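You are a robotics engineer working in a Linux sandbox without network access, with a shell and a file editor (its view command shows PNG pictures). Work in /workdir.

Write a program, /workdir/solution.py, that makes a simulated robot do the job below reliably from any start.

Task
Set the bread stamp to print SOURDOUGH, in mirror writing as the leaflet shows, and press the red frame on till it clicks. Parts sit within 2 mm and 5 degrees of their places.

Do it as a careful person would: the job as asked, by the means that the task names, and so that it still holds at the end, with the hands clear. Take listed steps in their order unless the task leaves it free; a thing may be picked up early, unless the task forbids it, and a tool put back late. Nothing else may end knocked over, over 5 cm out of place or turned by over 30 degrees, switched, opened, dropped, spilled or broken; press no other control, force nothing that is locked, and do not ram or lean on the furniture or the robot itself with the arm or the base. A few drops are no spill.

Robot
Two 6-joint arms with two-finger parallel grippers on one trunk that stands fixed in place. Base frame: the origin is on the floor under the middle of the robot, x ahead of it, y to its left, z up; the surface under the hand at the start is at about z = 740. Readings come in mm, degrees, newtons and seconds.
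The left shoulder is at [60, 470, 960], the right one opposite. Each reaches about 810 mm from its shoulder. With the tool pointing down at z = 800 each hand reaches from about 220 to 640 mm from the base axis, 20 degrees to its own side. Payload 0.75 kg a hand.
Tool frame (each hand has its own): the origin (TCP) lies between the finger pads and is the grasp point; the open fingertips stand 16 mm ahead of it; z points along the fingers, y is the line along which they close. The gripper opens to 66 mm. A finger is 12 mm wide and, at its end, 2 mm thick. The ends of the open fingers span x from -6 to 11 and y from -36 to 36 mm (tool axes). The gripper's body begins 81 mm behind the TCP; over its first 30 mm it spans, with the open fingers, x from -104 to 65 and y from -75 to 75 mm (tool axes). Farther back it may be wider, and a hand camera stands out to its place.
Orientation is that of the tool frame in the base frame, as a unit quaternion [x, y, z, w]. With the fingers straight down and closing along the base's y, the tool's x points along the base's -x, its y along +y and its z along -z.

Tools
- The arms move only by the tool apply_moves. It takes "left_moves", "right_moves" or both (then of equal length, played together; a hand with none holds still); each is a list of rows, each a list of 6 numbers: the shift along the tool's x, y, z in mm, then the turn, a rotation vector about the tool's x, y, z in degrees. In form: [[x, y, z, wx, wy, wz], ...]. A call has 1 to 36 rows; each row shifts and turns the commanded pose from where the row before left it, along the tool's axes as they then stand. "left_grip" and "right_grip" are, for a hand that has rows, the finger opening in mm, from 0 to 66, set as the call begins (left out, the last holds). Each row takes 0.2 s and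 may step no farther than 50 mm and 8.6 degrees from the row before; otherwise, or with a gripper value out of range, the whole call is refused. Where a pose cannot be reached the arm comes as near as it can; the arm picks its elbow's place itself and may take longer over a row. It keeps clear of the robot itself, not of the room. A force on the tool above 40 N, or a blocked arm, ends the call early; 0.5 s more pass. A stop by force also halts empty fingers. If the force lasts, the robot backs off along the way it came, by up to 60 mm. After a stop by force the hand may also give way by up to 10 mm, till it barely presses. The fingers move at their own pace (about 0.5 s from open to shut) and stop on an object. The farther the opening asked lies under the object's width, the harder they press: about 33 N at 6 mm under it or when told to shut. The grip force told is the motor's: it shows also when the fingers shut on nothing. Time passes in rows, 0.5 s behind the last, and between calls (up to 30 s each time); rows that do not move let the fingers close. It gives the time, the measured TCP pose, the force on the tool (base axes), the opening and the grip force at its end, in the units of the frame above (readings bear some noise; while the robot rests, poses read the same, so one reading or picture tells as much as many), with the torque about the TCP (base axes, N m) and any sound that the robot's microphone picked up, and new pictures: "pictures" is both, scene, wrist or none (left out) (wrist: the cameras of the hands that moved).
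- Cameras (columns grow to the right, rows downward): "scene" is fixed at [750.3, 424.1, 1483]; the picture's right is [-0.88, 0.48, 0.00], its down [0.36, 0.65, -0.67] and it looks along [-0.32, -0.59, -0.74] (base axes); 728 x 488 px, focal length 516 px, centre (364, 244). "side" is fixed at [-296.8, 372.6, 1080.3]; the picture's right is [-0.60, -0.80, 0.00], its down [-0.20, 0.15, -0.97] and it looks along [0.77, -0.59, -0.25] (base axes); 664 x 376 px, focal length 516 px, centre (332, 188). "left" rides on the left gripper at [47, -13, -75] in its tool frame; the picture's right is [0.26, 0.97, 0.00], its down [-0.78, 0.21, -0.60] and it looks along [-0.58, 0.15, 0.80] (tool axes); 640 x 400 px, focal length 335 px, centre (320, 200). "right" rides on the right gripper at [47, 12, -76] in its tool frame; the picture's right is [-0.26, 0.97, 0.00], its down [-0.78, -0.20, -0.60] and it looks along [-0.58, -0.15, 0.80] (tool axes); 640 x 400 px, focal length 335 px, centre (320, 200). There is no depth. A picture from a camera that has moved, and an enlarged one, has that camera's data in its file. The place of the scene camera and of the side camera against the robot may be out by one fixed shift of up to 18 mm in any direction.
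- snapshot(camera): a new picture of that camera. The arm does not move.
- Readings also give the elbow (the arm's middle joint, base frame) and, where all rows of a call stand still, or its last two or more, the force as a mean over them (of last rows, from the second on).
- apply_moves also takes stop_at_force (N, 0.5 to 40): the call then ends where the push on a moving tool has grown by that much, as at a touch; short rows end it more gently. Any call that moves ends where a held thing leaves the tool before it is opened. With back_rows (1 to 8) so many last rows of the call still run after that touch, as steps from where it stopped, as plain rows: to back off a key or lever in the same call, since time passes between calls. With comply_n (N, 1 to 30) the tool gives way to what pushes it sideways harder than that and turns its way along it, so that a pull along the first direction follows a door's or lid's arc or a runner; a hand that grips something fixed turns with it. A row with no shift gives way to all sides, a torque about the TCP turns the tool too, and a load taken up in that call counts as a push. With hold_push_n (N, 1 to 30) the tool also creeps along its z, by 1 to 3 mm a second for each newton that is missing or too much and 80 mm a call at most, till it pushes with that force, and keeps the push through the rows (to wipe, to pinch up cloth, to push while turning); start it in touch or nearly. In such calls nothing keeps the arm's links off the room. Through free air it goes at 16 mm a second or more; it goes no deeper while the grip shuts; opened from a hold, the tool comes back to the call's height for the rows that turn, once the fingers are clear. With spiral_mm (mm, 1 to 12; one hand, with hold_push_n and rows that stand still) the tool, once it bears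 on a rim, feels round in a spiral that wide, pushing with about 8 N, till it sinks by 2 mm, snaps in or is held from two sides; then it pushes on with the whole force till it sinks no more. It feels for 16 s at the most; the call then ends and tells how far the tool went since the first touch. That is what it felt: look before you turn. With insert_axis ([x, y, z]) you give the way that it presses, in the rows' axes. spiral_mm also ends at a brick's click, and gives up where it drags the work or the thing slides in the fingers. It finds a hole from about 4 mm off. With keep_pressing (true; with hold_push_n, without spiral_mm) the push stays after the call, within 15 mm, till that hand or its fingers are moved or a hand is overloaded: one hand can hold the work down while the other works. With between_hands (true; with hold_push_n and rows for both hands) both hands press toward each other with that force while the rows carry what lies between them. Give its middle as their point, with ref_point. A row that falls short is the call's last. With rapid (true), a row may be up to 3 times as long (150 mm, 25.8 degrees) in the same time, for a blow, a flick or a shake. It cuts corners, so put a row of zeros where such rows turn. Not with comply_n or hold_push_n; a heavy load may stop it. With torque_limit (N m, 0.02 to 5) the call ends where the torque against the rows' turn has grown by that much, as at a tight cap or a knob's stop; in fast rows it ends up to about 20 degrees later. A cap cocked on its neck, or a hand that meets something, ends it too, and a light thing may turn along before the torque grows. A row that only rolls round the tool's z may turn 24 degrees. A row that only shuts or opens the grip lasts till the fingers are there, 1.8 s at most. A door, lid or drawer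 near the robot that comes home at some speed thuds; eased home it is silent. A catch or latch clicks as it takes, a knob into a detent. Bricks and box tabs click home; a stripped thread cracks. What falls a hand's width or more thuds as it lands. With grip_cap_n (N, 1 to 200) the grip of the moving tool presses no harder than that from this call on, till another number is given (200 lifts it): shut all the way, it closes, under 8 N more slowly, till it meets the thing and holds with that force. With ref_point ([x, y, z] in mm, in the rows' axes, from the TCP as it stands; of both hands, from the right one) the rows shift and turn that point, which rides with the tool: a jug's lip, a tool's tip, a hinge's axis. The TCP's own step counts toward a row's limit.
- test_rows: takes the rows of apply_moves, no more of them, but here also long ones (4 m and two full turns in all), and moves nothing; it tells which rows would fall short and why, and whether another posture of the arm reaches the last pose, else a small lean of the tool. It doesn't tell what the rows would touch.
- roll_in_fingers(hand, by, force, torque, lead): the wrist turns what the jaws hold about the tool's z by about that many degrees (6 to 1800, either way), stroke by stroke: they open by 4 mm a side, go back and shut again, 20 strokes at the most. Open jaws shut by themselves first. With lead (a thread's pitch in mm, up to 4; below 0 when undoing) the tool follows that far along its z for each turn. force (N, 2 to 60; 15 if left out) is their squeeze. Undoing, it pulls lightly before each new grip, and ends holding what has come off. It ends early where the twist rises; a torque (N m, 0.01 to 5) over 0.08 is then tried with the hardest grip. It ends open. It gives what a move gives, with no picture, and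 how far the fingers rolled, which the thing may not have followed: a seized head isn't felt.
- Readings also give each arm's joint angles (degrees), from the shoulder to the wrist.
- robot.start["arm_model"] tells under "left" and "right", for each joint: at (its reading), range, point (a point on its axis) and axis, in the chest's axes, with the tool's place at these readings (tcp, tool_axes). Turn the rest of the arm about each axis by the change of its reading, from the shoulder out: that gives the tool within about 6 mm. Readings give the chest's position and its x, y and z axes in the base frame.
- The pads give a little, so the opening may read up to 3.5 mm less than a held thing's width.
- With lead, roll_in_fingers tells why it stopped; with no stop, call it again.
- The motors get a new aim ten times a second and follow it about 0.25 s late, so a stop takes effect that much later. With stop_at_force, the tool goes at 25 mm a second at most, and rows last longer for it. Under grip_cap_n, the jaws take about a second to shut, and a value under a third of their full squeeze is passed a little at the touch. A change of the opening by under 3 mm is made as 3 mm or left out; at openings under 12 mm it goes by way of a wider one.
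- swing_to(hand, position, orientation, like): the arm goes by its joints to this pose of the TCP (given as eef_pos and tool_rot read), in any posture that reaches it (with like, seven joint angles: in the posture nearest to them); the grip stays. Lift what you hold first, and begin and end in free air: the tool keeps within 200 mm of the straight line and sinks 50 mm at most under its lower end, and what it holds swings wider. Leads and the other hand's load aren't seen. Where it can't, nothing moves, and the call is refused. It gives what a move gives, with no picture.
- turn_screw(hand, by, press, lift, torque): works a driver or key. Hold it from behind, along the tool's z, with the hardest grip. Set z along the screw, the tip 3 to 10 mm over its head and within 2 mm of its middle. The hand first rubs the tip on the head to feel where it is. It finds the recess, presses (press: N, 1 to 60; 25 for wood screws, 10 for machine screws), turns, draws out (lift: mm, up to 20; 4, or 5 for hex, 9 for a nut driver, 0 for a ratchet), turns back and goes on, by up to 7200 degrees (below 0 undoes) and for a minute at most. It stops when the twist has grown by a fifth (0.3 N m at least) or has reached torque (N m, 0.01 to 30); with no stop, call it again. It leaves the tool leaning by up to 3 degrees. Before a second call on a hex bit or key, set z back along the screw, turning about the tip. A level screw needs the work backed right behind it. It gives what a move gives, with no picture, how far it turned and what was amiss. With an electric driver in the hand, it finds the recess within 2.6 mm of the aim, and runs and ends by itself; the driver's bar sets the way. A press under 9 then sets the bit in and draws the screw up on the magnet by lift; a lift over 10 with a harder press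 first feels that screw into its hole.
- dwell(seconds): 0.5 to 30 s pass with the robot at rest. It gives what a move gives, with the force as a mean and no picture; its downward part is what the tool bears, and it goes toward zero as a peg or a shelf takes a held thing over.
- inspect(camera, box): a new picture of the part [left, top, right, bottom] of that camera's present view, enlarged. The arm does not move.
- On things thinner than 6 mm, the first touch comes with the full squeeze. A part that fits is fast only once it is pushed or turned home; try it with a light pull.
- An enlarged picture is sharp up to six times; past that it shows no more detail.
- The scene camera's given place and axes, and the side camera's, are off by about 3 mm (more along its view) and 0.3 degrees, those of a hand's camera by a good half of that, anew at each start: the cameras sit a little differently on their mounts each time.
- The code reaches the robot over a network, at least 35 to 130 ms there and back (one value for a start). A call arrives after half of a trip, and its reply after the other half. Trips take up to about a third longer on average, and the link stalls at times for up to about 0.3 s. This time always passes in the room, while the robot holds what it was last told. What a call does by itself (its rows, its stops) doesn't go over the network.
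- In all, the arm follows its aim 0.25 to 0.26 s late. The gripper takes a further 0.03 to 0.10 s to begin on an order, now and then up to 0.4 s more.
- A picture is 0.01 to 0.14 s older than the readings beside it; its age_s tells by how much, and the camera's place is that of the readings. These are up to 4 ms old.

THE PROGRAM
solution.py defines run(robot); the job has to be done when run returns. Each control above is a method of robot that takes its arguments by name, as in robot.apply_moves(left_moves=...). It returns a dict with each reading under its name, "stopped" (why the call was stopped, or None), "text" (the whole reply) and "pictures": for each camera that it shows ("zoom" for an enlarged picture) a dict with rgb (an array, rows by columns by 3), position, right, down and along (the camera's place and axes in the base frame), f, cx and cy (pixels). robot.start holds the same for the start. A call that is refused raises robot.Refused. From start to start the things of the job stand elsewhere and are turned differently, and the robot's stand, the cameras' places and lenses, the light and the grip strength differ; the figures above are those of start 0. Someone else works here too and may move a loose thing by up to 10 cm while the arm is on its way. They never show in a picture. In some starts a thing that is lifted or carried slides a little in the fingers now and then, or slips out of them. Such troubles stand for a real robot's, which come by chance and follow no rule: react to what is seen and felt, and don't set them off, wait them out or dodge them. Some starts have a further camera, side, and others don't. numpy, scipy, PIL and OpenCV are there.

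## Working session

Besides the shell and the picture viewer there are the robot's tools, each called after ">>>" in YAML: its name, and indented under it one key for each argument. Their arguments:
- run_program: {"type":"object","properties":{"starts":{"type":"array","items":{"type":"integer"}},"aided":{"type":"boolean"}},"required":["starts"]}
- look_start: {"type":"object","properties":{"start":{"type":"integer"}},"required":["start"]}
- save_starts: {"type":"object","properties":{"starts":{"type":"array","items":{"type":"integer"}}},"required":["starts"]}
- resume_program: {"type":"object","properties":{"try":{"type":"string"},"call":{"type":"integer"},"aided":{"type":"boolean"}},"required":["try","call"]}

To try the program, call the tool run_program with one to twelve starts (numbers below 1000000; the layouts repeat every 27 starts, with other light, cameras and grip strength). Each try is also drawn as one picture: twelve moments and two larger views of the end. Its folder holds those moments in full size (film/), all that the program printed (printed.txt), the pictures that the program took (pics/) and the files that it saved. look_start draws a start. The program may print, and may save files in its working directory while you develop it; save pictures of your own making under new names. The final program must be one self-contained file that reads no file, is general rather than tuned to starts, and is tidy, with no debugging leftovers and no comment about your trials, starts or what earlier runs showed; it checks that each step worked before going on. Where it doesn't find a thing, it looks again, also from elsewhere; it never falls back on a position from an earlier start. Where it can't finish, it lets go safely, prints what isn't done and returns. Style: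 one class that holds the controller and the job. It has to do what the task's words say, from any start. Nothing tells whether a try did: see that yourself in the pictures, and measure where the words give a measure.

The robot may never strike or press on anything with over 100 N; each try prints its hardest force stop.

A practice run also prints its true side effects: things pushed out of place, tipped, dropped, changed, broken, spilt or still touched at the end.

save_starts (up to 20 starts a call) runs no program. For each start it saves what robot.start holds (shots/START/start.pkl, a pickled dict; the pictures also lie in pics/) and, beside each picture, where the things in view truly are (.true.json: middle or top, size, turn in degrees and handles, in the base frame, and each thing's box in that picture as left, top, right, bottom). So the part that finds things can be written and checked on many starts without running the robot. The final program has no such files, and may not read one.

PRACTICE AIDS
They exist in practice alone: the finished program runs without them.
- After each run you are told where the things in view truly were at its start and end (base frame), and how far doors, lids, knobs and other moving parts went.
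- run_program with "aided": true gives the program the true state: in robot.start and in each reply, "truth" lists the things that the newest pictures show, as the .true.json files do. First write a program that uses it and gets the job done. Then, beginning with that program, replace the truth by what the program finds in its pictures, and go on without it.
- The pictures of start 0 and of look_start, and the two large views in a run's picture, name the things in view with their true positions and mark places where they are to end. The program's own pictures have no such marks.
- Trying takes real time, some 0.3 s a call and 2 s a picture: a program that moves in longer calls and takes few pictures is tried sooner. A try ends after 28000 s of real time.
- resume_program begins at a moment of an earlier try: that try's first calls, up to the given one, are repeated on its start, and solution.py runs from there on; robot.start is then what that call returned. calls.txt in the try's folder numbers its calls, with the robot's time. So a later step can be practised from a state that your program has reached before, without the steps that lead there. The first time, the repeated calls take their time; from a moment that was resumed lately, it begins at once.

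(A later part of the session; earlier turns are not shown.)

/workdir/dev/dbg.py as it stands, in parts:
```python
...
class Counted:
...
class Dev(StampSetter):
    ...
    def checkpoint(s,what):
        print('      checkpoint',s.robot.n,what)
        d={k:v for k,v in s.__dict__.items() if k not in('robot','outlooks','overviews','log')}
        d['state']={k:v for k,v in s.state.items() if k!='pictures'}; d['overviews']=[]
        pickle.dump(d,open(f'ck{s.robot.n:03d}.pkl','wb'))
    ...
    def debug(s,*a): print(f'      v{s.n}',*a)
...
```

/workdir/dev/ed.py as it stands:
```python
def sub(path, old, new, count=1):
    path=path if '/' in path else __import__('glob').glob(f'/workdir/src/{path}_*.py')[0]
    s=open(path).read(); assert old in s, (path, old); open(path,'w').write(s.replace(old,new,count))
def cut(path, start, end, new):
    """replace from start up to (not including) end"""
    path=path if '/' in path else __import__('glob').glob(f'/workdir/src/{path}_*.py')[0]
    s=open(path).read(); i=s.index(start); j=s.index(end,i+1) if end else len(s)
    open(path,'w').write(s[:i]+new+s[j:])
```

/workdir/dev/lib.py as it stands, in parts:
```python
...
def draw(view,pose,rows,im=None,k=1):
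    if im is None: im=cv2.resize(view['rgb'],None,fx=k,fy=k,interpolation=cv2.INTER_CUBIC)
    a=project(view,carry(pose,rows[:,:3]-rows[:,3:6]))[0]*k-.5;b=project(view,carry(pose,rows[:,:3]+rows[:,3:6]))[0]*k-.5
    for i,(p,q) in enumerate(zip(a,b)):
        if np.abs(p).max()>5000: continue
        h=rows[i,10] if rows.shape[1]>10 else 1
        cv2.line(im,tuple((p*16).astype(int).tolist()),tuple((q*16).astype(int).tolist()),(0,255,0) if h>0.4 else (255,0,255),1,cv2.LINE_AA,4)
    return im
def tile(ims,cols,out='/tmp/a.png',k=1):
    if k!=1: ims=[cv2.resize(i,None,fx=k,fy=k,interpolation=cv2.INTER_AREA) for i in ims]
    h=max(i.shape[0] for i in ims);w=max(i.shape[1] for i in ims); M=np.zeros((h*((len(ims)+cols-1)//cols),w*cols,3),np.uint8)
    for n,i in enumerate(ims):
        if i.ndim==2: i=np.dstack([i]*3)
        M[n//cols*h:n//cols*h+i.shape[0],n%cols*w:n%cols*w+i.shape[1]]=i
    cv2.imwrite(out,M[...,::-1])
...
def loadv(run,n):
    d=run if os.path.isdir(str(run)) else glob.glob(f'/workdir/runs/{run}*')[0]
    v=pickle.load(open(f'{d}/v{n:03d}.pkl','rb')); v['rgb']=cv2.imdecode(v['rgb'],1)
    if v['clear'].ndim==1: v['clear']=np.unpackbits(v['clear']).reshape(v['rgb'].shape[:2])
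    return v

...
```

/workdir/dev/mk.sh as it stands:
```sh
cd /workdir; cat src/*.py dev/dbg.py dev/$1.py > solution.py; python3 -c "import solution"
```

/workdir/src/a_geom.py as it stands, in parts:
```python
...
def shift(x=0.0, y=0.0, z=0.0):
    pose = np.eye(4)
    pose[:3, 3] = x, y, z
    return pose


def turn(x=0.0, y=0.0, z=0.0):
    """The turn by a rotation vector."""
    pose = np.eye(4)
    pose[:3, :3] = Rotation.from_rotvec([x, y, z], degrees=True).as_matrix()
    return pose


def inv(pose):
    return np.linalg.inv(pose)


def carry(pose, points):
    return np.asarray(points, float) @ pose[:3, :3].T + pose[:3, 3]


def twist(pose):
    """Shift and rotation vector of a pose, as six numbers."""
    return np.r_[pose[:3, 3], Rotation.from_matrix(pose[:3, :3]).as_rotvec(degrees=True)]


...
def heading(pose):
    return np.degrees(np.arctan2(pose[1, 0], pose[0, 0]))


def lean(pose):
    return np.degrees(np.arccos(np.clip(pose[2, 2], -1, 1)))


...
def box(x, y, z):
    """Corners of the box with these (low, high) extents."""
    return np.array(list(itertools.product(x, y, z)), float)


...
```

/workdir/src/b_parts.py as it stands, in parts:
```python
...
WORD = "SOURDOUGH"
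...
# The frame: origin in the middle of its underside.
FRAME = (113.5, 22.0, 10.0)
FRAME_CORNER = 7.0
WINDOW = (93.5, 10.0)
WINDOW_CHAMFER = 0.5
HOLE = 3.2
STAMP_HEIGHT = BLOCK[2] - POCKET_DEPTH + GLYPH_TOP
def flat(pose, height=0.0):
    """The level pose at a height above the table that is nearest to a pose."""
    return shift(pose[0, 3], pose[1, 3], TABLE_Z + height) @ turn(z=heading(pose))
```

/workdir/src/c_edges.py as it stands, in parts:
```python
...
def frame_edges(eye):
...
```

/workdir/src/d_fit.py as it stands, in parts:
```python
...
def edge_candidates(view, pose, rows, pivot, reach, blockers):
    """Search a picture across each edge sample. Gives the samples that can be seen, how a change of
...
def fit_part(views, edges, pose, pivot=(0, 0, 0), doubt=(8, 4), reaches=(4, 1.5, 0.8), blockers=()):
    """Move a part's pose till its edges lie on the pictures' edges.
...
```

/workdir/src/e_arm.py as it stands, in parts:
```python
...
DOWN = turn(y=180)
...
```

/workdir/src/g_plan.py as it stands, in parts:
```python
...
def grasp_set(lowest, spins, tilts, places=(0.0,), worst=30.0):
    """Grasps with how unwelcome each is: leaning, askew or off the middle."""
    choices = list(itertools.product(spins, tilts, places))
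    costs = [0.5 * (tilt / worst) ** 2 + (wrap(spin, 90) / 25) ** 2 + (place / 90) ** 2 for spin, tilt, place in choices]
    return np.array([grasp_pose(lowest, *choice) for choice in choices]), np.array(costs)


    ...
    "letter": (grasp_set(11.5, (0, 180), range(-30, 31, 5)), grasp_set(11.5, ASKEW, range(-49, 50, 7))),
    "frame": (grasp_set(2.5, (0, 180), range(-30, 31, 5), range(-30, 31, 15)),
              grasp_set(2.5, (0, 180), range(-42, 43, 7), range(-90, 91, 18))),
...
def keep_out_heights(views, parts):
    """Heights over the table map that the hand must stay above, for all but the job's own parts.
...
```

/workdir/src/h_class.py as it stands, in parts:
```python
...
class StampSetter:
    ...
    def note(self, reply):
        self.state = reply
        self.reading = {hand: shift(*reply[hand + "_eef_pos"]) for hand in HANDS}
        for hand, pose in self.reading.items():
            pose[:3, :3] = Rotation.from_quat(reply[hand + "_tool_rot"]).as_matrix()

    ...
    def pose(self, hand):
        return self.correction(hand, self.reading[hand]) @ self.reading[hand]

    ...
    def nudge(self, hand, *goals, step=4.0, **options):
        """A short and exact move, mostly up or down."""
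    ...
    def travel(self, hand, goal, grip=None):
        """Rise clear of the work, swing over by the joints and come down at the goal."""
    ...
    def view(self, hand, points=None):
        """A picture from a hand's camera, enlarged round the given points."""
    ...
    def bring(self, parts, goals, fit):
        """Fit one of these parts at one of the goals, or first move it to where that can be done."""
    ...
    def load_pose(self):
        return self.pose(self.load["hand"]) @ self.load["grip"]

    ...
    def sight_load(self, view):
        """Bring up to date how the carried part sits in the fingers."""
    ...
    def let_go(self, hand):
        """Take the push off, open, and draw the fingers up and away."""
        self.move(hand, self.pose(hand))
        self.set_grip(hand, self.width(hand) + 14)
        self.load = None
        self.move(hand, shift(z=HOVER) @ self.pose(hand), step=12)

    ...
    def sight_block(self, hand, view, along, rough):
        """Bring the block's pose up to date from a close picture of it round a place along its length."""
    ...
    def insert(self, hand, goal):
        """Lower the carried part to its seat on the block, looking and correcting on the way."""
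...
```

```bash
cd /workdir && ls runs; ls runs/017_start8; cat runs/017_start8/printed.txt | tail -40; ls start0/pics; cat start0/pics/000_scene.true.json 2>/dev/null | head -60
```

```text
002_start1
004_start0
005_start0
006_start0
006_start3
007_start3
008_start3
009_start3
010_start0
011_start0
012_start0
012_start22
012_start8
013_start0
013_start8
014_start0
014_start8
015_start0
015_start8
016_start0
016_start8
017_start8
calls.txt
ck336.pkl
film
film.png
pics
printed.txt
solution.py
v001.pkl
v002.pkl
v003.pkl
   t=585.3 #338 l n=17 err [ 0.5 -1.5  4.7] q [-0.39 -0.82 -0.17  0.12 -0.27  0.06] F [4.1, -1.1, 1.9]
   t=590.2 #340 r n=15 err [ 0.77 -1.72  0.74] q [-0.17 -0.04 -0.11 -0.15  0.14  0.24] F [-2.4, -0.7, -0.5]
       pitch [11, 28, 46, 58, 45, 33, 26] 0.78
   t=594.1 #342 r n=9 err [1.59 0.53 2.09] q [-0.07 -0.02 -0.4   0.11  0.33  0.06] F [2.2, 0.2, 3.4]
       pitch [-4, 16, 36, 52, 36, 27, 20] 0.71
   t=596.9 #344 r n=4 err [-0.88  0.61 -0.55] q [ 0.11 -0.1   0.36  0.11 -0.42  0.01] F [-11.6, -5.2, 3.0]
   t=598.8 #345 r n=4 err [ 0.18 -0.42  5.96] q [-0.06 -0.64 -0.11 -0.3   0.87  0.51] F [-12.0, -5.5, 13.1]
   t=600.3 #346 r n=2 err [ 0.13 -0.38  6.06] q [-0.01 -0.7  -0.02 -0.46  0.74  0.46] F [-8.0, -5.7, 12.8]
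   t=603.3 #348 r n=3 err [-2.1 -1.3 -1.4] q [ 0.03  0.06  0.04 -0.48  0.52  0.07] F [-0.8, -0.8, -6.6]
   width 43.1
   t=607.9 #350 r n=13 err [-0.62 -1.63 -2.19] q [-0.04  0.04  0.25  0.12  0.12 -0.48] F [-0.6, -2.0, -2.5]
      v3 frame in hand 0.65
      v3 load moved [ 3.47  1.68  7.77  0.68 -0.8  -0.33]
       pitch [-30, -33, -40, -31, -28, -35, -26] 0.39
Traceback (most recent call last):
  File "solution.py", line 1418, in run
    s.bring([s.frame],[g,g@turn(z=180)],fit)
    ~~~~~~~^^^^^^^^^^^^^^^^^^^^^^^^^^^^^^^^^
  File "solution.py", line 1390, in bring
    s.checkpoint('bring'); return super().bring(*a)
                                  ~~~~~~~~~~~~~^^^^
  File "solution.py", line 1171, in bring
    finish(hand, place)
    ~~~~~~^^^^^^^^^^^^^
  File "solution.py", line 1407, in fit
    s.insert(hand,goal); s.checkpoint('inserted')
    ~~~~~~~~^^^^^^^^^^^
  File "solution.py", line 1310, in insert
    look(rough=True)
    ~~~~^^^^^^^^^^^^
  File "solution.py", line 1303, in look
    self.sight_block(hand, view, seat[0, 3], rough)
    ~~~~~~~~~~~~~~~~^^^^^^^^^^^^^^^^^^^^^^^^^^^^^^^
  File "solution.py", line 1282, in sight_block
    raise Mishap("the block is not where it was")
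<run_path>.Mishap: the block is not where it was
000_left.json
000_left.png
000_right.json
000_right.png
000_scene.json
000_scene.png
000_side.json
000_side.png
```

View /workdir/start0/pics/000_scene.png

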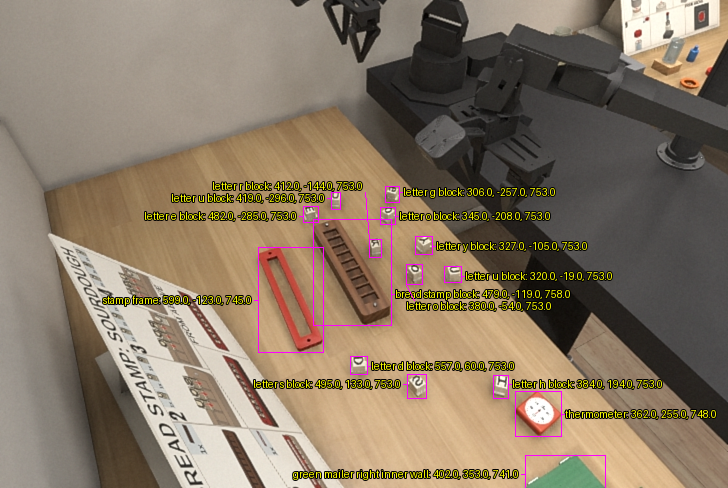

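```bash
cd /workdir && python3 - <<'E'
exec(open('/workdir/dev/lib.py').read())
ims=[]
for n in (1,2,3):
    v=loadv('017_start8',n); ims.append(cv2.resize(v['rgb'],None,fx=1.5,fy=1.5,interpolation=cv2.INTER_CUBIC))
    print(v['tool'][:3,3], v['position'], v['frame']['pose'][:3,3] if v['frame'] else None, v['block']['pose'][:3,3], heading(v['block']['pose']))
tile(ims,2)
E
cat runs/017_start8/printed.txt | head -5; ls shots/8 shots/8/pics; python3 -c "
import json
for t in json.load(open('/workdir/shots/8/pics/000_scene.true.json')) if 1 else []: print(t)
" | head -40
```

```text
[ 530.8 -283.8  876.1] [ 510.2 -352.1  931.8] [ 553.78 -208.52  740.  ] [437.93  78.97 770.  ] -107.03126675816233
[ 528.3  -223.2   784.45] [ 509.89 -292.35  839.57] [ 529.47 -190.08  740.  ] [437.93  78.97 770.  ] -107.03126675816233
[327.3  65.8 863.9] [294.84   2.1  919.57] None [437.93  78.97 770.  ] -107.03126675816233
      checkpoint 336 bring
TAKE right frame [ 554. -209.] -96 spin 180 tilt -20 x 34 q [ 18.  59.  66.  24.  49. -80.] cpu 5.3
   t=585.3 #338 l n=17 err [ 0.5 -1.5  4.7] q [-0.39 -0.82 -0.17  0.12 -0.27  0.06] F [4.1, -1.1, 1.9]
   t=590.2 #340 r n=15 err [ 0.77 -1.72  0.74] q [-0.17 -0.04 -0.11 -0.15  0.14  0.24] F [-2.4, -0.7, -0.5]
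       pitch [11, 28, 46, 58, 45, 33, 26] 0.78
shots/8:
pics
start.pkl

shots/8/pics:
000_left.json
000_left.png
000_left.true.json
000_right.json
000_right.png
000_right.true.json
000_scene.json
000_scene.png
000_scene.true.json
000_side.json
000_side.png
000_side.true.json
time_s
things
```

View /tmp/a.png

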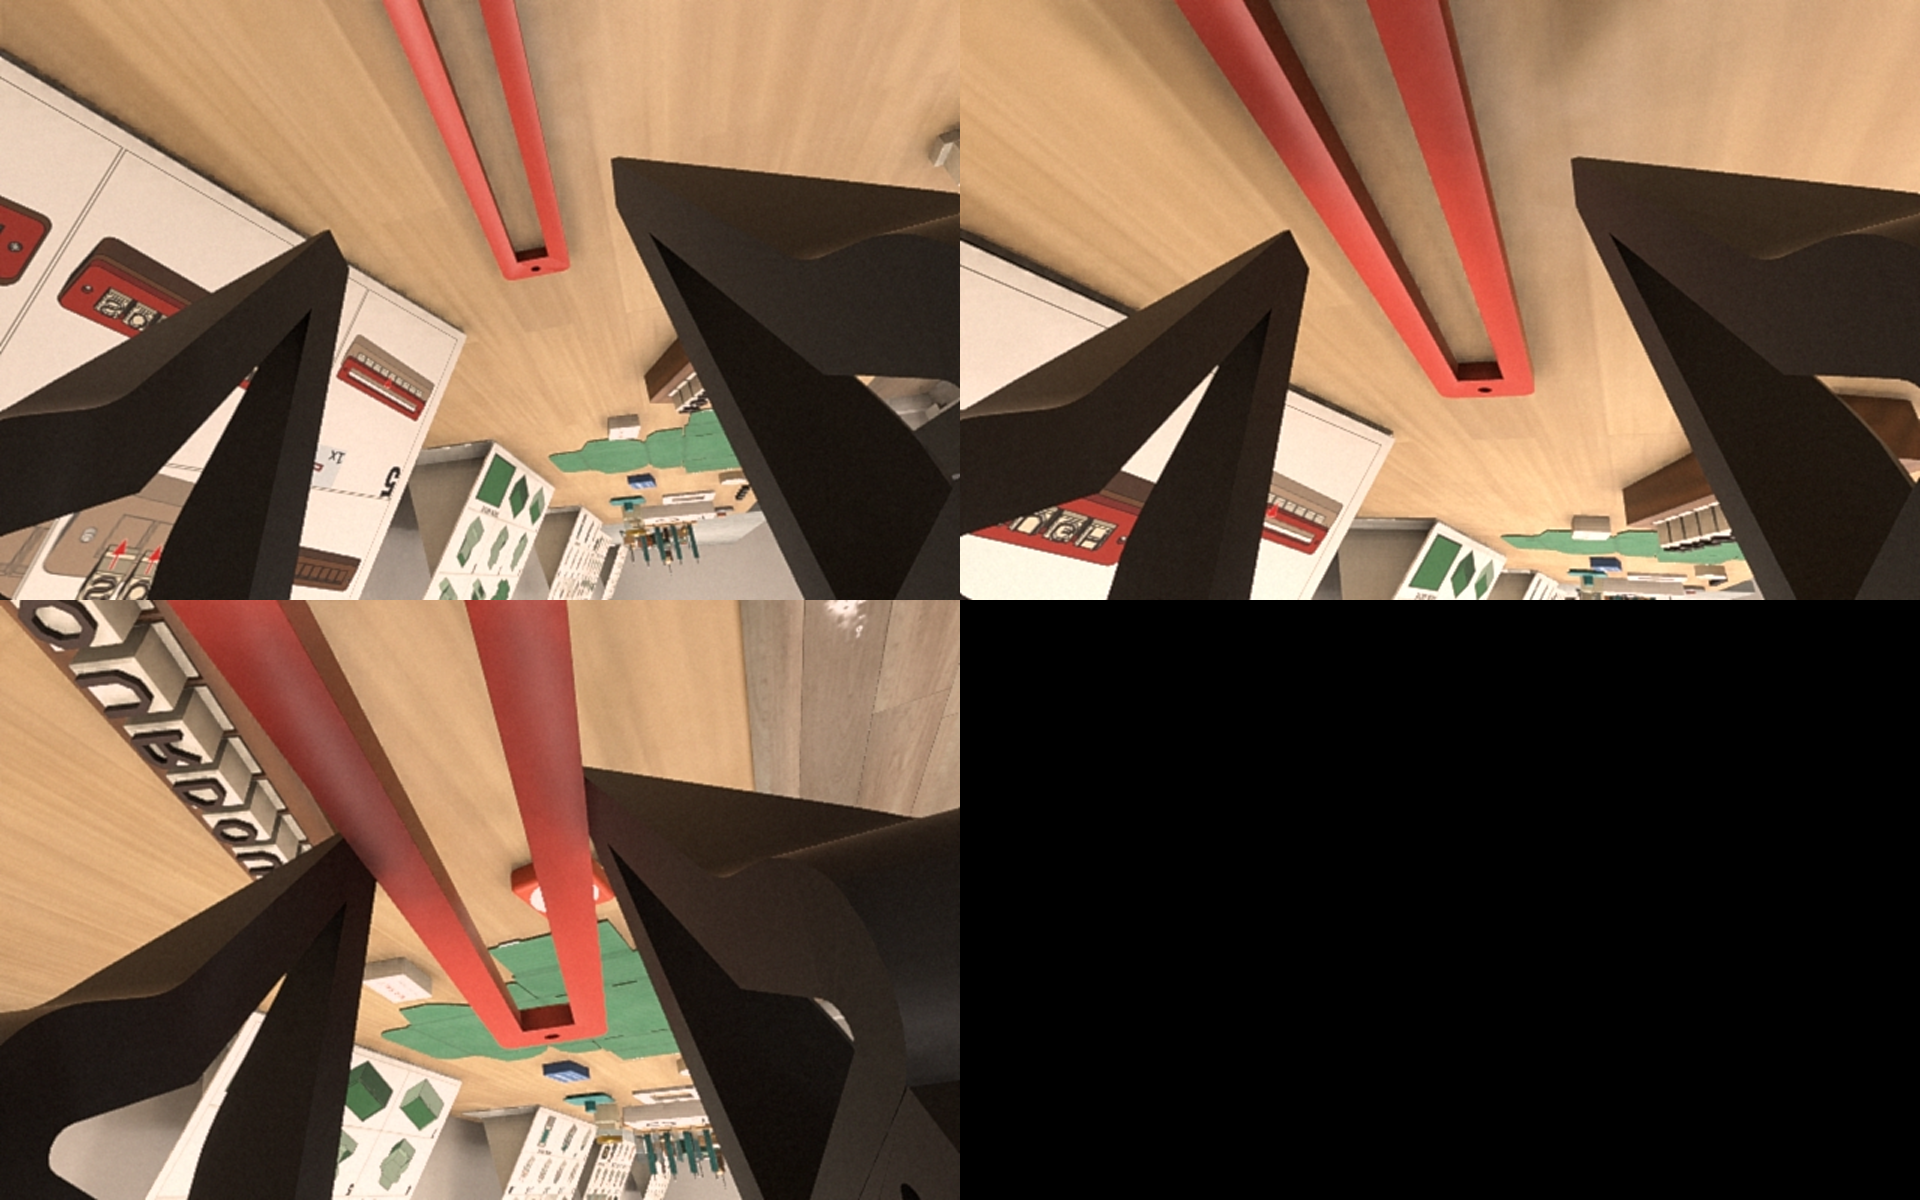

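```bash
cd /workdir && python3 - <<'E'
import json
for t in json.load(open('/workdir/shots/8/pics/000_scene.true.json'))['things']:
    if 'frame' in str(t) or 'stamp' in str(t): print(t)
exec(open('/workdir/dev/ed.py').read())
sub('b','FRAME = (113.5, 22.0, 10.0)','FRAME = (113.5, 22.0, 8.15)')
sub('b','WINDOW = (93.5, 10.0)','WINDOW = (93.6, 10.15)')
sub('b','WINDOW_CHAMFER = 0.5','WINDOW_CHAMFER = 0.75')
sub('b','HOLE = 3.2','HOLE = 2.9')
exec(open('/workdir/dev/lib.py').read())
ims=[]
for n in (1,2,3):
    v=loadv('017_start8',n)
    g=(v['frame']['pose'] if n<3 else v['tool']@v['load']['grip'])
    if n==1: g=loadv('017_start8',2)['frame']['pose']
    p,sc,rows=fit_part([v],frame_edges,g,(0,0,0),(12,4),(11,4,1.5,.8)); print(n,sc,len(rows),twist(inv(g)@p), (inv(v['tool'])@p)[:3,3], p[:3,3], lean(p))
    ims.append(draw(v,p,rows,k=1.5))
tile(ims,2)
E
```

```text
{'name': 'bread stamp block', 'centre': [428.0, 83.0, 758.0], 'size': [230.0, 54.0, 36.0], 'yaw': 70.0, 'tilt': 0, 'foot_top_z': [740.0, 776.0], 'box': [134, 307, 319, 397]}
{'name': 'stamp frame', 'centre': [550.0, -191.0, 745.0], 'size': [227.0, 44.0, 10.0], 'yaw': 86.0, 'tilt': 0, 'foot_top_z': [740.0, 750.0], 'box': [260, 209, 382, 273]}
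1 0.953565211695383 184 [ 5.59 13.12 -5.69 -1.78 -2.76 -0.25] [-34.3   -1.15 163.21] [ 542.09 -196.72  734.31] 3.2854627561565874
2 0.9184968313060243 209 [-2.06 12.08  1.22 -8.05  0.28  0.36] [-18.12 -10.46  52.71] [ 541.68 -189.01  741.22] 8.0555099000829
3 0.8739462998549578 175 [ 6.76  1.5   9.97 -0.63 -0.6  -0.29] [-19.36  -1.61  23.6 ] [336.55  90.4  848.29] 1.1894811367040705
```

View /tmp/a.png

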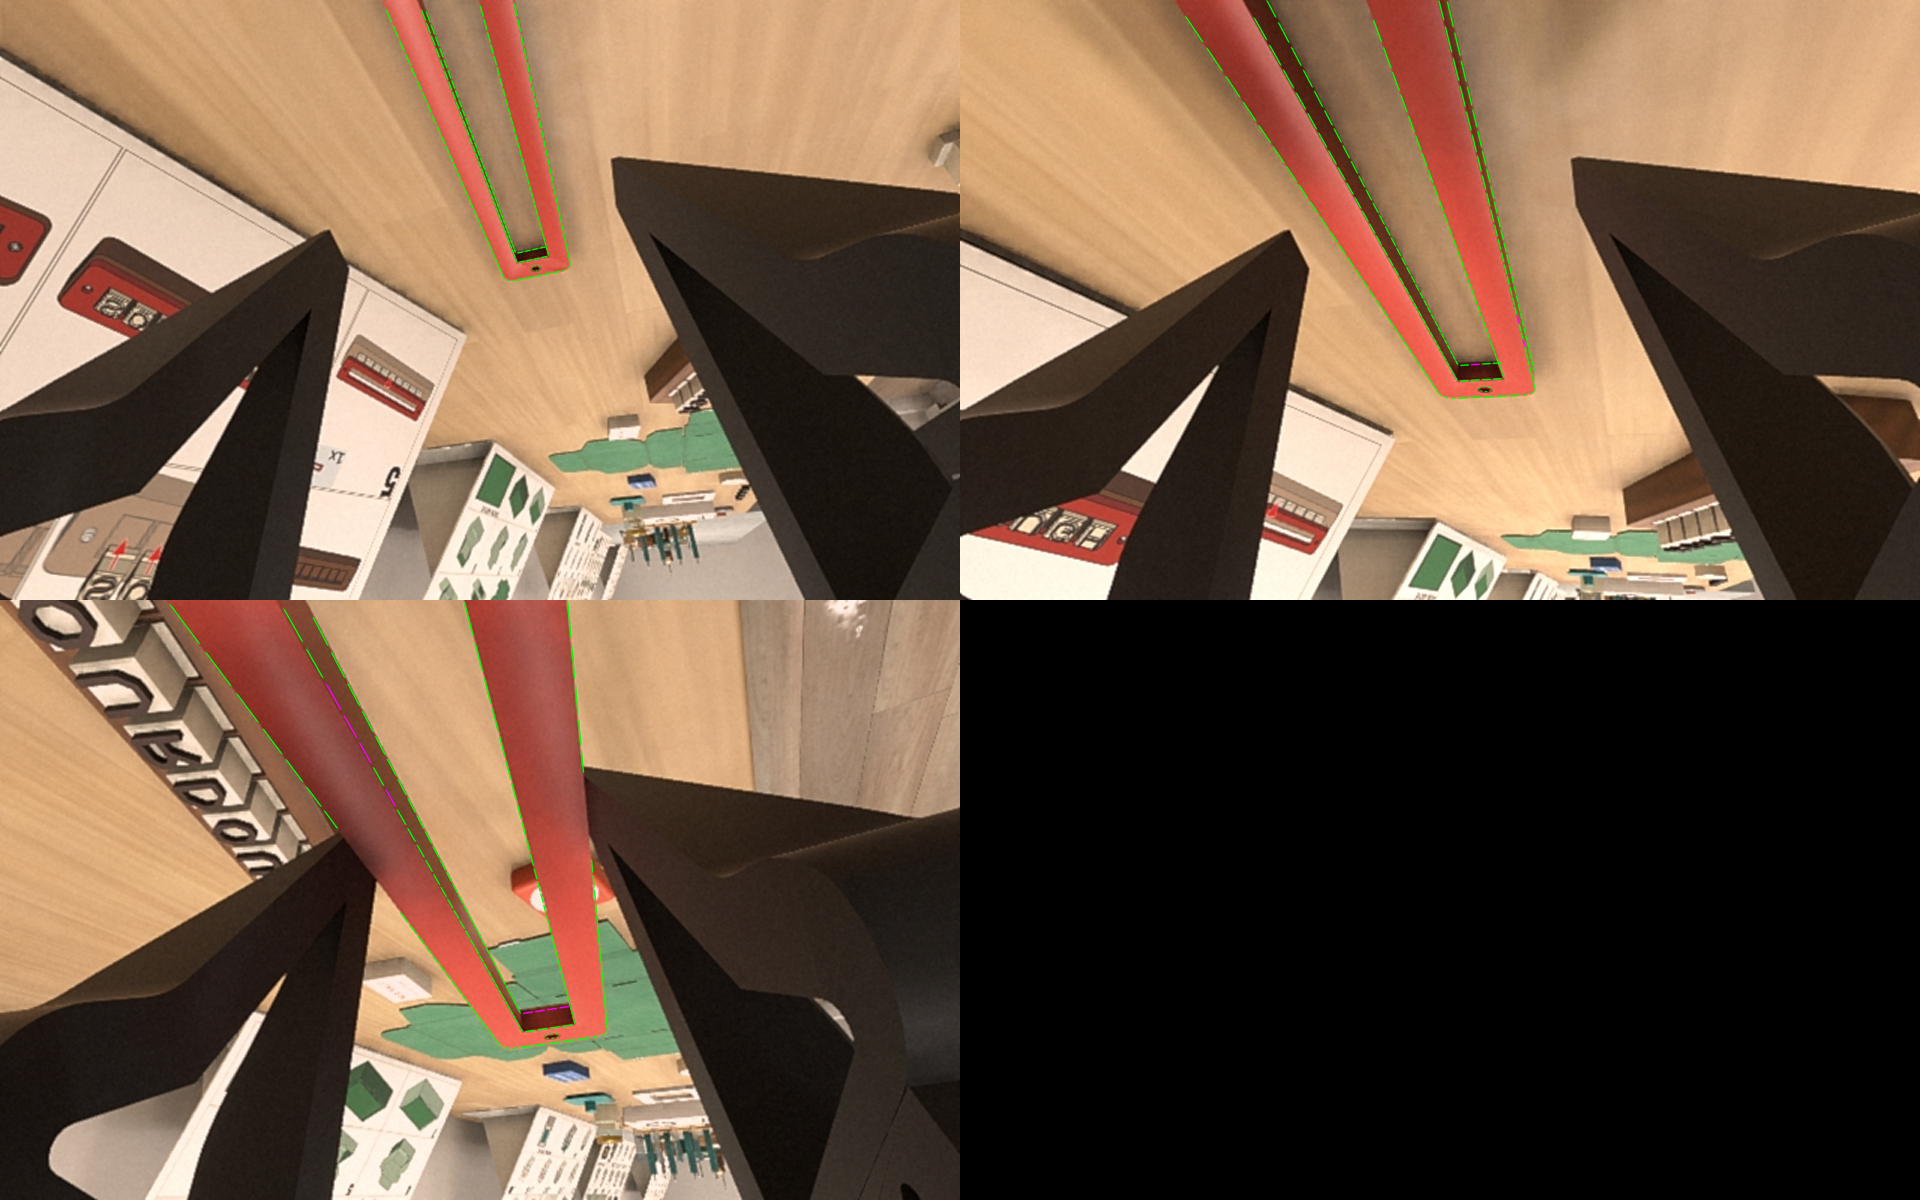

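```bash
cd /workdir && python3 - <<'E'
exec(open('/workdir/dev/lib.py').read())
for n in (1,2,3):
    v=loadv('017_start8',n)
    g=(v['frame']['pose'] if n<3 else v['tool']@v['load']['grip'])
    if n==1: g=loadv('017_start8',2)['frame']['pose']
    p,sc,rows=fit_part([v],frame_edges,g,(0,0,0),(12,4),(11,4,1.5,.8))
    for k in range(3):
        p,sc,rows=fit_part([v],frame_edges,p,(0,0,0),(12,8),(1.5,.8,.5))
        raw=v['read']@inv(v['tool'])@p
        print(n,round(sc,2),raw[:3,3],twist(inv(flat(raw))@raw)[3:], 'in tool', twist(inv(v['tool'])@p@DOWN))
    f=edge_candidates(v,p,frame_edges(carry(inv(p),v['position'])),np.zeros(3),.8,())
    rows,motion,off,st,pm=f; w=st.max(1)/np.maximum(pm*.8,.12)**2
    print('sd',np.sqrt(np.diag(np.linalg.inv((motion.T*w)@motion))))
v=loadv('017_start8',3)
im=cv2.resize(v['rgb'][:330,100:460],None,fx=4,fy=4,interpolation=cv2.INTER_CUBIC); tile([im],1)
E
```

```text
1 0.96 [ 541.99 -196.7   734.7 ] [-2.43 -3.   -0.06] in tool [-34.45  -1.05 162.85  35.53   4.1  175.13]
1 0.96 [ 541.98 -196.71  734.71] [-2.45 -3.   -0.06] in tool [-34.44  -1.05 162.83  35.53   4.12 175.13]
1 0.96 [ 541.97 -196.74  734.75] [-2.5  -3.01 -0.07] in tool [-34.42  -1.04 162.78  35.55   4.2  175.14]
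sd [1.63 0.17 0.69 0.77 0.51 0.1 ]
2 0.92 [ 545.73 -191.45  737.34] [-2.75 -2.01 -0.05] in tool [ -17.82  -10.38   52.35  -30.91  -13.18 -175.81]
2 0.92 [ 545.72 -191.54  737.36] [-2.75 -2.   -0.05] in tool [ -17.74  -10.38   52.31  -30.89  -13.18 -175.82]
2 0.92 [ 545.72 -191.49  737.35] [-2.77 -2.01 -0.05] in tool [ -17.78  -10.38   52.33  -30.9   -13.2  -175.8 ]
sd [0.91 0.1  0.21 0.31 0.16 0.07]
3 0.87 [337.57  89.3  839.52] [ 4.1  -1.55  0.06] in tool [ -18.82   -1.59   23.31  -32.46   -2.07 -176.63]
3 0.87 [337.54  89.21 839.52] [ 4.09 -1.54  0.05] in tool [ -18.74   -1.59   23.28  -32.44   -2.07 -176.63]
3 0.87 [337.54  89.19 839.53] [ 4.09 -1.54  0.05] in tool [ -18.72   -1.59   23.27  -32.44   -2.09 -176.63]
sd [0.85 0.05 0.13 0.32 0.1  0.04]
```

View /tmp/a.png

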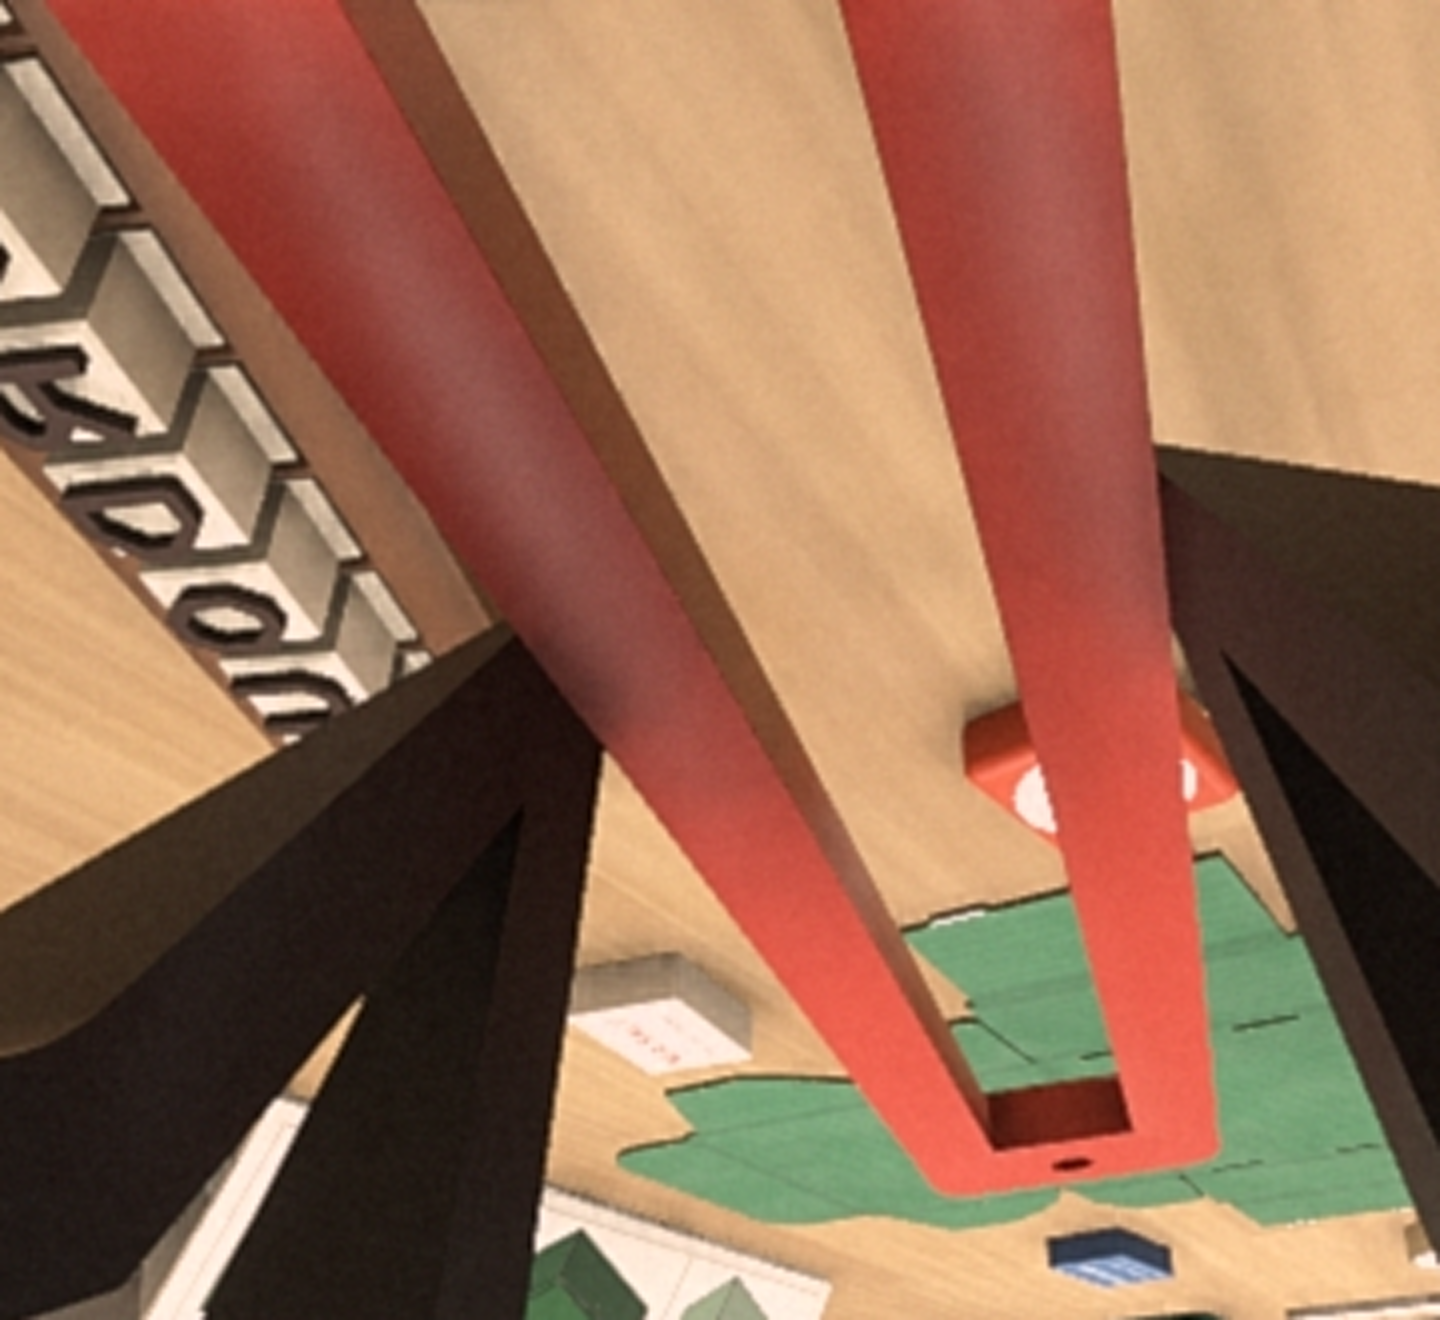

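```bash
cd /workdir && python3 - <<'E'
exec(open('/workdir/dev/ed.py').read())
sub('g','grasp_set(2.5, (0, 180), range(-30, 31, 5), range(-30, 31, 15))','grasp_set(2.5, (0, 180), range(-25, 1, 5), range(-15, 16, 15))')
E
cat > dev/e9.py <<'E'
def run(robot):
    class R: start=pickle.load(open('/workdir/shots/8/start.pkl','rb')); Refused=robot.Refused
    s=Dev(R); s.robot=Counted(robot); s.robot.n=336; s.note(robot.start); s.aim=dict(s.reading); s.busy={'left'}
    ov,letters,b,f=pickle.load(open('/workdir/runs/016_start8/ov.pkl','rb'))
    s.keep_out=keep_out_heights(ov,letters+[b,f]); s.frame=f; s.seated=WORD; s.letters=[l for l in letters if l['name'] in 'EY']
    s.block=loadv_block()
    # side look at the frame's end
    for yy,spin in ((-265,180),(-200,180)):
        s.travel('right',shift(480,yy,775)@turn(z=spin)@turn(z=180)@DOWN@turn(y=-15),66)
        s.view('right')
        s.view('right',carry(shift(545,yy,745),box((-25,25),(-35,35),(-5,5))))
    def fit(hand,goal):
        s.insert(hand,goal); s.checkpoint('inserted')
        v=s.view(hand); s.sight_load(v); s.sight_block(hand,v,0,False); s.debug('off',twist(inv(s.block['pose'])@s.load_pose()))
        p=s.pose(hand)
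        for d in (6,12,18):
            s.nudge(hand,shift(z=-d)@p); print(s.state['text'][-400:])
            v=s.view(hand); s.sight_load(v); s.sight_block(hand,v,0,False); s.debug('off',twist(inv(s.block['pose'])@s.load_pose()))
        s.let_go(hand); s.view(hand); s.done=True
    s.done=False
    try:
      for _ in range(4):
        if s.done: break
        g=s.block['pose']
        s.bring([s.frame],[g,g@turn(z=180)],fit)
    except Mishap as e: print('MISHAP',e)
    print("\n"*40)
def loadv_block(): return pickle.load(open('/workdir/runs/016_start8/v128.pkl','rb'))['block']
E
sh dev/mk.sh e9
```

```text
(no output)
```

>>> resume_program:
  try: "016_start8"
  call: 336

```text
start 8: the program ran to its end; ended at 644 s after 46 calls; force stops 0; side effects: none; picture: runs/018_start8/film.png
truly, at the start (base frame, mm): bread stamp block middle [428.0, 83.0, 758.0], turned 70.0 degrees; letter s block middle [292.0, 10.0, 753.0], turned 77.0 degrees; letter o block middle [583.0, 17.0, 753.0], turned -104.0 degrees; letter u block middle [549.0, -396.0, 753.0], turned -156.0 degrees; letter r block middle [584.0, 85.0, 753.0], turned -34.0 degrees; letter d block middle [406.0, -319.0, 753.0], turned -133.0 degrees; letter o block middle [306.0, 64.0, 753.0], turned -70.0 degrees; letter u block middle [369.0, -147.0, 753.0], turned 63.0 degrees; letter g block middle [415.0, -155.0, 753.0], turned -143.0 degrees; letter h block middle [353.0, -67.0, 753.0], turned -101.0 degrees; stamp frame middle [550.0, -191.0, 745.0], turned 86.0 degrees; letter y block middle [327.0, -105.0, 753.0], turned -85.0 degrees; thermometer middle [362.0, 255.0, 748.0], turned -82.0 degrees; letter e block middle [482.0, -285.0, 753.0], turned -98.0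 degrees; green mailer right inner wall middle [401.0, 354.0, 741.0], turned to 0.0 degrees (shut 90.0, open 0.0); green mailer right wall top middle [401.0, 385.0, 741.0], turned to 0.0 degrees (shut 90.0, open 0.0)
truly, at the end (base frame, mm): bread stamp block middle [438.0, 81.0, 758.0], turned 68.0 degrees; letter s block middle [407.0, 3.0, 774.0], turned -111.0 degrees; letter o block middle [446.0, 101.0, 774.0], turned 68.0 degrees; letter u block middle [423.0, 42.0, 774.0], turned -112.0 degrees; letter r block middle [431.0, 62.0, 774.0], turned -111.0 degrees; letter d block middle [438.0, 82.0, 774.0], turned -111.0 degrees; letter o block middle [415.0, 23.0, 774.0], turned 68.0 degrees; letter u block middle [454.0, 120.0, 774.0], turned -112.0 degrees; letter g block middle [461.0, 140.0, 774.0], turned -112.0 degrees; letter h block middle [469.0, 160.0, 774.0], turned 68.0 degrees; stamp frame middle [439.0, 82.0, 775.0], turned 68.0 degrees; letter y block middle [327.0, -105.0, 753.0], turned -85.0 degrees; thermometer middle [362.0, 255.0, 748.0], turned -82.0 degrees; green mailer right outer wall middle [401.0, 418.0, 741.0], turned to -0.0 degrees (shut 90.0, open 0.0); green mailer right inner wall middle [401.0, 354.0, 741.0], turned to 0.0 degrees (shut 90.0, open 0.0); green mailer front wall middle [319.0, 540.0, 741.0], turned to 0.0 degrees (shut 90.0, open 0.0)
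truly, parts that move: green mailer right inner wall turns from 90 (shut) to 0 (open) degrees: 0 at the start, 0 to 0 on the way, 0 at the end; green mailer right wall top turns from 90 (shut) to 0 (open) degrees: 0 at the start, 0 to 0 on the way, 0 at the end; green mailer right outer wall turns from 90 (shut) to 0 (open) degrees: -0 at the start, -0 to -0 on the way, -0 at the end; green mailer right back ear turns from 90 (shut) to 0 (open) degrees: 0 at the start, 0 to 0 on the way, 0 at the end; green mailer front wall turns from 90 (shut) to 0 (open) degrees: 0 at the start, 0 to 0 on the way, 0 at the end
0.19 -0.21  0.77  0.01  0.07]
      v13 block 0.68 454
      v13 off [-0.08 -0.47 12.52 -0.52 -0.28  0.12]
   t=632.0 #371 r n=6 err [0.04 0.2  4.68] q [ 0.03 -0.34 -0.3  -0.12  0.73  0.06] F [-12.5, -17.4, 10.6]
      checkpoint 371 inserted
      v14 frame in hand 0.64
      v14 block 0.79 526
      v14 off [-0.02 -0.02  2.88 -0.11  0.07 -0.11]
   t=633.9 #373 r n=2 err [0.1  0.19 6.  ] q [ 0.   -0.55 -0.12 -0.04  0.64  0.06] F [-13.0, -17.6, 10.2]
right_mean force: [-13.36, -18.35, 11.04]
right_wrist_torque: [0.1, 0.12, 0.1]
right_width: 43.0
right_gripper_force: 33.0
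right_joint angles: [54.1, 56.8, 0.0, 53.5, 3.7, 47.6, -14.1]
right_elbow: [225.9, -240.0, 1075.1]
right joints allow a turn about the tool's z of: [190.0, -160.0]
chest position: [-0.2, -0.2, 959.9]
chest axes: [[1.0, 0.0, 0.0002], [0.0, 1.0, 0.0002], [-0.0002, -0.0002, 1.0]]
      v15 frame in hand 0.65
      v15 block 0.79 526
      v15 off [-0.   -0.03  2.84  0.1   0.1  -0.11]
   t=636.3 #375 r n=4 err [ 0.99  1.17 12.09] q [-0.04 -0.98 -0.43  0.07  1.16 -0.07] F [-9.3, -14.5, 15.5]
ight_mean force: [-9.52, -14.7, 15.79]
right_wrist_torque: [-0.19, 0.46, 0.16]
right_width: 43.0
right_gripper_force: 32.7
right_joint angles: [54.1, 57.1, 0.0, 53.0, 3.7, 47.8, -14.1]
right_elbow: [225.9, -240.1, 1073.1]
right joints allow a turn about the tool's z of: [190.0, -160.0]
chest position: [-0.3, -0.2, 959.9]
chest axes: [[1.0, 0.0, 0.0004], [0.0, 1.0, 0.0003], [-0.0004, -0.0003, 1.0]]
      v16 frame in hand 0.63
      v16 block 0.78 524
      v16 off [-0.46 -0.12  2.73 -0.39  0.1  -0.09]
   t=638.9 #377 r n=5 err [ 3.23  4.25 17.41] q [-0.02 -1.31 -0.55  0.01  0.52  0.  ] F [-10.5, -17.4, 18.2]
ight_mean force: [-11.56, -16.44, 17.53]
right_wrist_torque: [0.02, 0.2, 0.03]
right_width: 43.0
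right_gripper_force: 33.4
right_joint angles: [54.1, 57.6, 0.0, 52.4, 3.7, 47.0, -14.1]
right_elbow: [227.1, -239.1, 1071.1]
right joints allow a turn about the tool's z of: [190.0, -160.0]
chest position: [-0.3, -0.2, 959.9]
chest axes: [[1.0, 0.0, 0.0004], [0.0, 1.0, 0.0003], [-0.0004, -0.0003, 1.0]]
      v17 frame in hand 0.64
      v17 load moved [-0.14 -0.15 -0.02 -0.32 -0.87  0.12]
      v17 block 0.75 519
      v17 off [-0.72  0.03  2.65 -0.74  0.   -0.16]
   t=640.7 #379 r n=1 err [-0.2  0.1  0.3] q [ 0.04  0.16 -0.45 -0.1   0.56  0.18] F [-3.8, -2.8, 1.4]
   t=644.1 #381 r n=5 err [-0.9 -0.9 -3.3] q [ 0.03  0.29 -0.06 -0.06  0.28 -0.04] F [-0.5, -0.9, -5.5]
```

```bash
cd /workdir && grep -v '^right\|^chest\|^ight' runs/018_start8/printed.txt | head -70; python3 - <<'E'
exec(open('/workdir/dev/lib.py').read())
tile([loadv('018_start8',n)['rgb'] for n in (1,2,3,4,5,7,8,14,18)],3)
E
```

```text
   t=585.2 #338 l n=17 err [ 0.2 -1.7  4.8] q [-0.34 -0.81 -0.2  -0.02 -0.16  0.12] F [3.7, -1.4, 1.5]
   t=589.5 #340 r n=12 err [2.4 0.4 0.7] q [-0.09  0.2  -0.57  0.08  0.31 -0.09] F [0.6, -0.2, 3.8]
   t=593.3 #344 r n=8 err [ 0.2 -0.7  1.6] q [-0.04 -0.22  0.06 -0.1   0.17 -0.23] F [-0.2, -1.3, 3.2]
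      checkpoint 346 bring
TAKE right frame [ 554. -209.] -96 spin 180 tilt -25 x 20 q [ 18.  59.  66.  31.  48. -85.] cpu 4.9
   t=599.1 #348 r n=17 err [-0.    1.65  0.27] q [ 0.09  0.13 -0.24  0.22  0.16 -0.19] F [0.0, 0.3, 3.4]
       pitch [16, 26, 41, 61, 36, 22, 12] 0.92
   t=602.1 #350 r n=6 err [-1.3  -1.49 -2.02] q [-0.1   0.22 -0.05 -0.16  0.41  0.21] F [-7.1, -3.1, 2.7]
   t=604.4 #352 r n=5 err [-1.96 -0.91 -1.88] q [-0.03  0.21 -0.06 -0.16  0.52  0.58] F [-11.7, -4.0, 3.3]
   t=605.6 #353 r n=1 err [-1.09 -0.09 -1.67] q [ 0.03  0.19 -0.04 -0.08  0.16  0.18] F [-0.9, -1.3, -6.2]
   t=608.6 #355 r n=3 err [-1.3 -1.  -2.1] q [-0.    0.17  0.03 -0.26  0.21 -0.01] F [2.0, 0.7, -6.9]
   width 43.0
   t=612.2 #357 r n=8 err [-3.14 -1.81 -1.39] q [ 0.06 -0.44  0.99  0.03 -0.06 -0.76] F [-9.9, -9.7, -1.9]
      v7 frame in hand 0.86
      v7 load moved [-0.91  1.49  1.72 -0.53  0.27  0.07]
       pitch [60, 49, 65, 133, 68, 73, 51] 0.78
      v7 off [ 69.32  92.57 106.23  -1.51   0.76   7.87]
   t=616.6 #359 r n=2 err [-2.52  0.57 -3.88] q [ 0.33  0.11  0.45 -0.42 -0.33  0.02] F [-10.0, -10.9, -0.4]
      v8 frame in hand 0.86
      v8 load moved [-0.74 -0.42 -0.13 -0.22 -0.1   0.05]
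      v8 block 0.78 317
      v8 off [44.38 58.71 83.33 -1.3  -0.11  5.91]
   t=618.5 #361 r n=2 err [-0.76 -0.77 -5.36] q [ 0.08  0.6  -0.29 -0.32  0.35 -0.19] F [-9.7, -11.9, -0.6]
      v9 frame in hand 0.89
      v9 block 0.81 115
      v9 off [21.84 28.14 62.2  -0.52 -1.14  3.52]
   t=620.7 #363 r n=4 err [-0.43 -2.3  -5.87] q [-0.12  0.63 -0.31  0.12  0.63 -0.47] F [-4.4, -7.8, 1.9]
      v10 frame in hand 0.83
      v10 block 0.75 445
      v10 off [ 0.23  0.55 34.7  -0.69 -1.72  0.05]
   t=622.6 #365 r n=2 err [ 0.96 -1.43 -3.44] q [-0.18  0.47 -0.36  0.14  0.34 -0.27] F [12.1, 14.8, -4.3]
      v11 frame in hand 0.86
      v11 block 0.76 432
      v11 off [ 1.44  2.24 22.46 -0.66 -0.44 -0.13]
   t=624.6 #367 r n=2 err [ 0.05 -1.52 -3.99] q [ 0.01  0.29  0.12 -0.42 -0.07  0.1 ] F [-8.3, -10.6, 1.6]
      v12 frame in hand 0.83
      v12 block 0.65 412
      v12 off [ 0.82  0.56 13.96 -0.94 -0.31 -0.12]
      v12 wiggle
      v13 frame in hand 0.84
      v13 load moved [-0.83  0.19 -0.21  0.77  0.01  0.07]
      v13 block 0.68 454
      v13 off [-0.08 -0.47 12.52 -0.52 -0.28  0.12]
   t=632.0 #371 r n=6 err [0.04 0.2  4.68] q [ 0.03 -0.34 -0.3  -0.12  0.73  0.06] F [-12.5, -17.4, 10.6]
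      checkpoint 371 inserted
      v14 frame in hand 0.64
      v14 block 0.79 526
      v14 off [-0.02 -0.02  2.88 -0.11  0.07 -0.11]
   t=633.9 #373 r n=2 err [0.1  0.19 6.  ] q [ 0.   -0.55 -0.12 -0.04  0.64  0.06] F [-13.0, -17.6, 10.2]
      v15 frame in hand 0.65
      v15 block 0.79 526
      v15 off [-0.   -0.03  2.84  0.1   0.1  -0.11]
   t=636.3 #375 r n=4 err [ 0.99  1.17 12.09] q [-0.04 -0.98 -0.43  0.07  1.16 -0.07] F [-9.3, -14.5, 15.5]
      v16 frame in hand 0.63
      v16 block 0.78 524
      v16 off [-0.46 -0.12  2.73 -0.39  0.1  -0.09]
   t=638.9 #377 r n=5 err [ 3.23  4.25 17.41] q [-0.02 -1.31 -0.55  0.01  0.52  0.  ] F [-10.5, -17.4, 18.2]
      v17 frame in hand 0.64
      v17 load moved [-0.14 -0.15 -0.02 -0.32 -0.87  0.12]
      v17 block 0.75 519
      v17 off [-0.72  0.03  2.65 -0.74  0.   -0.16]
   t=640.7 #379 r n=1 err [-0.2  0.1  0.3] q [ 0.04  0.16 -0.45 -0.1   0.56  0.18] F [-3.8, -2.8, 1.4]
   t=644.1 #381 r n=5 err [-0.9 -0.9 -3.3] q [ 0.03  0.29 -0.06 -0.06  0.28 -0.04] F [-0.5, -0.9, -5.5]
```

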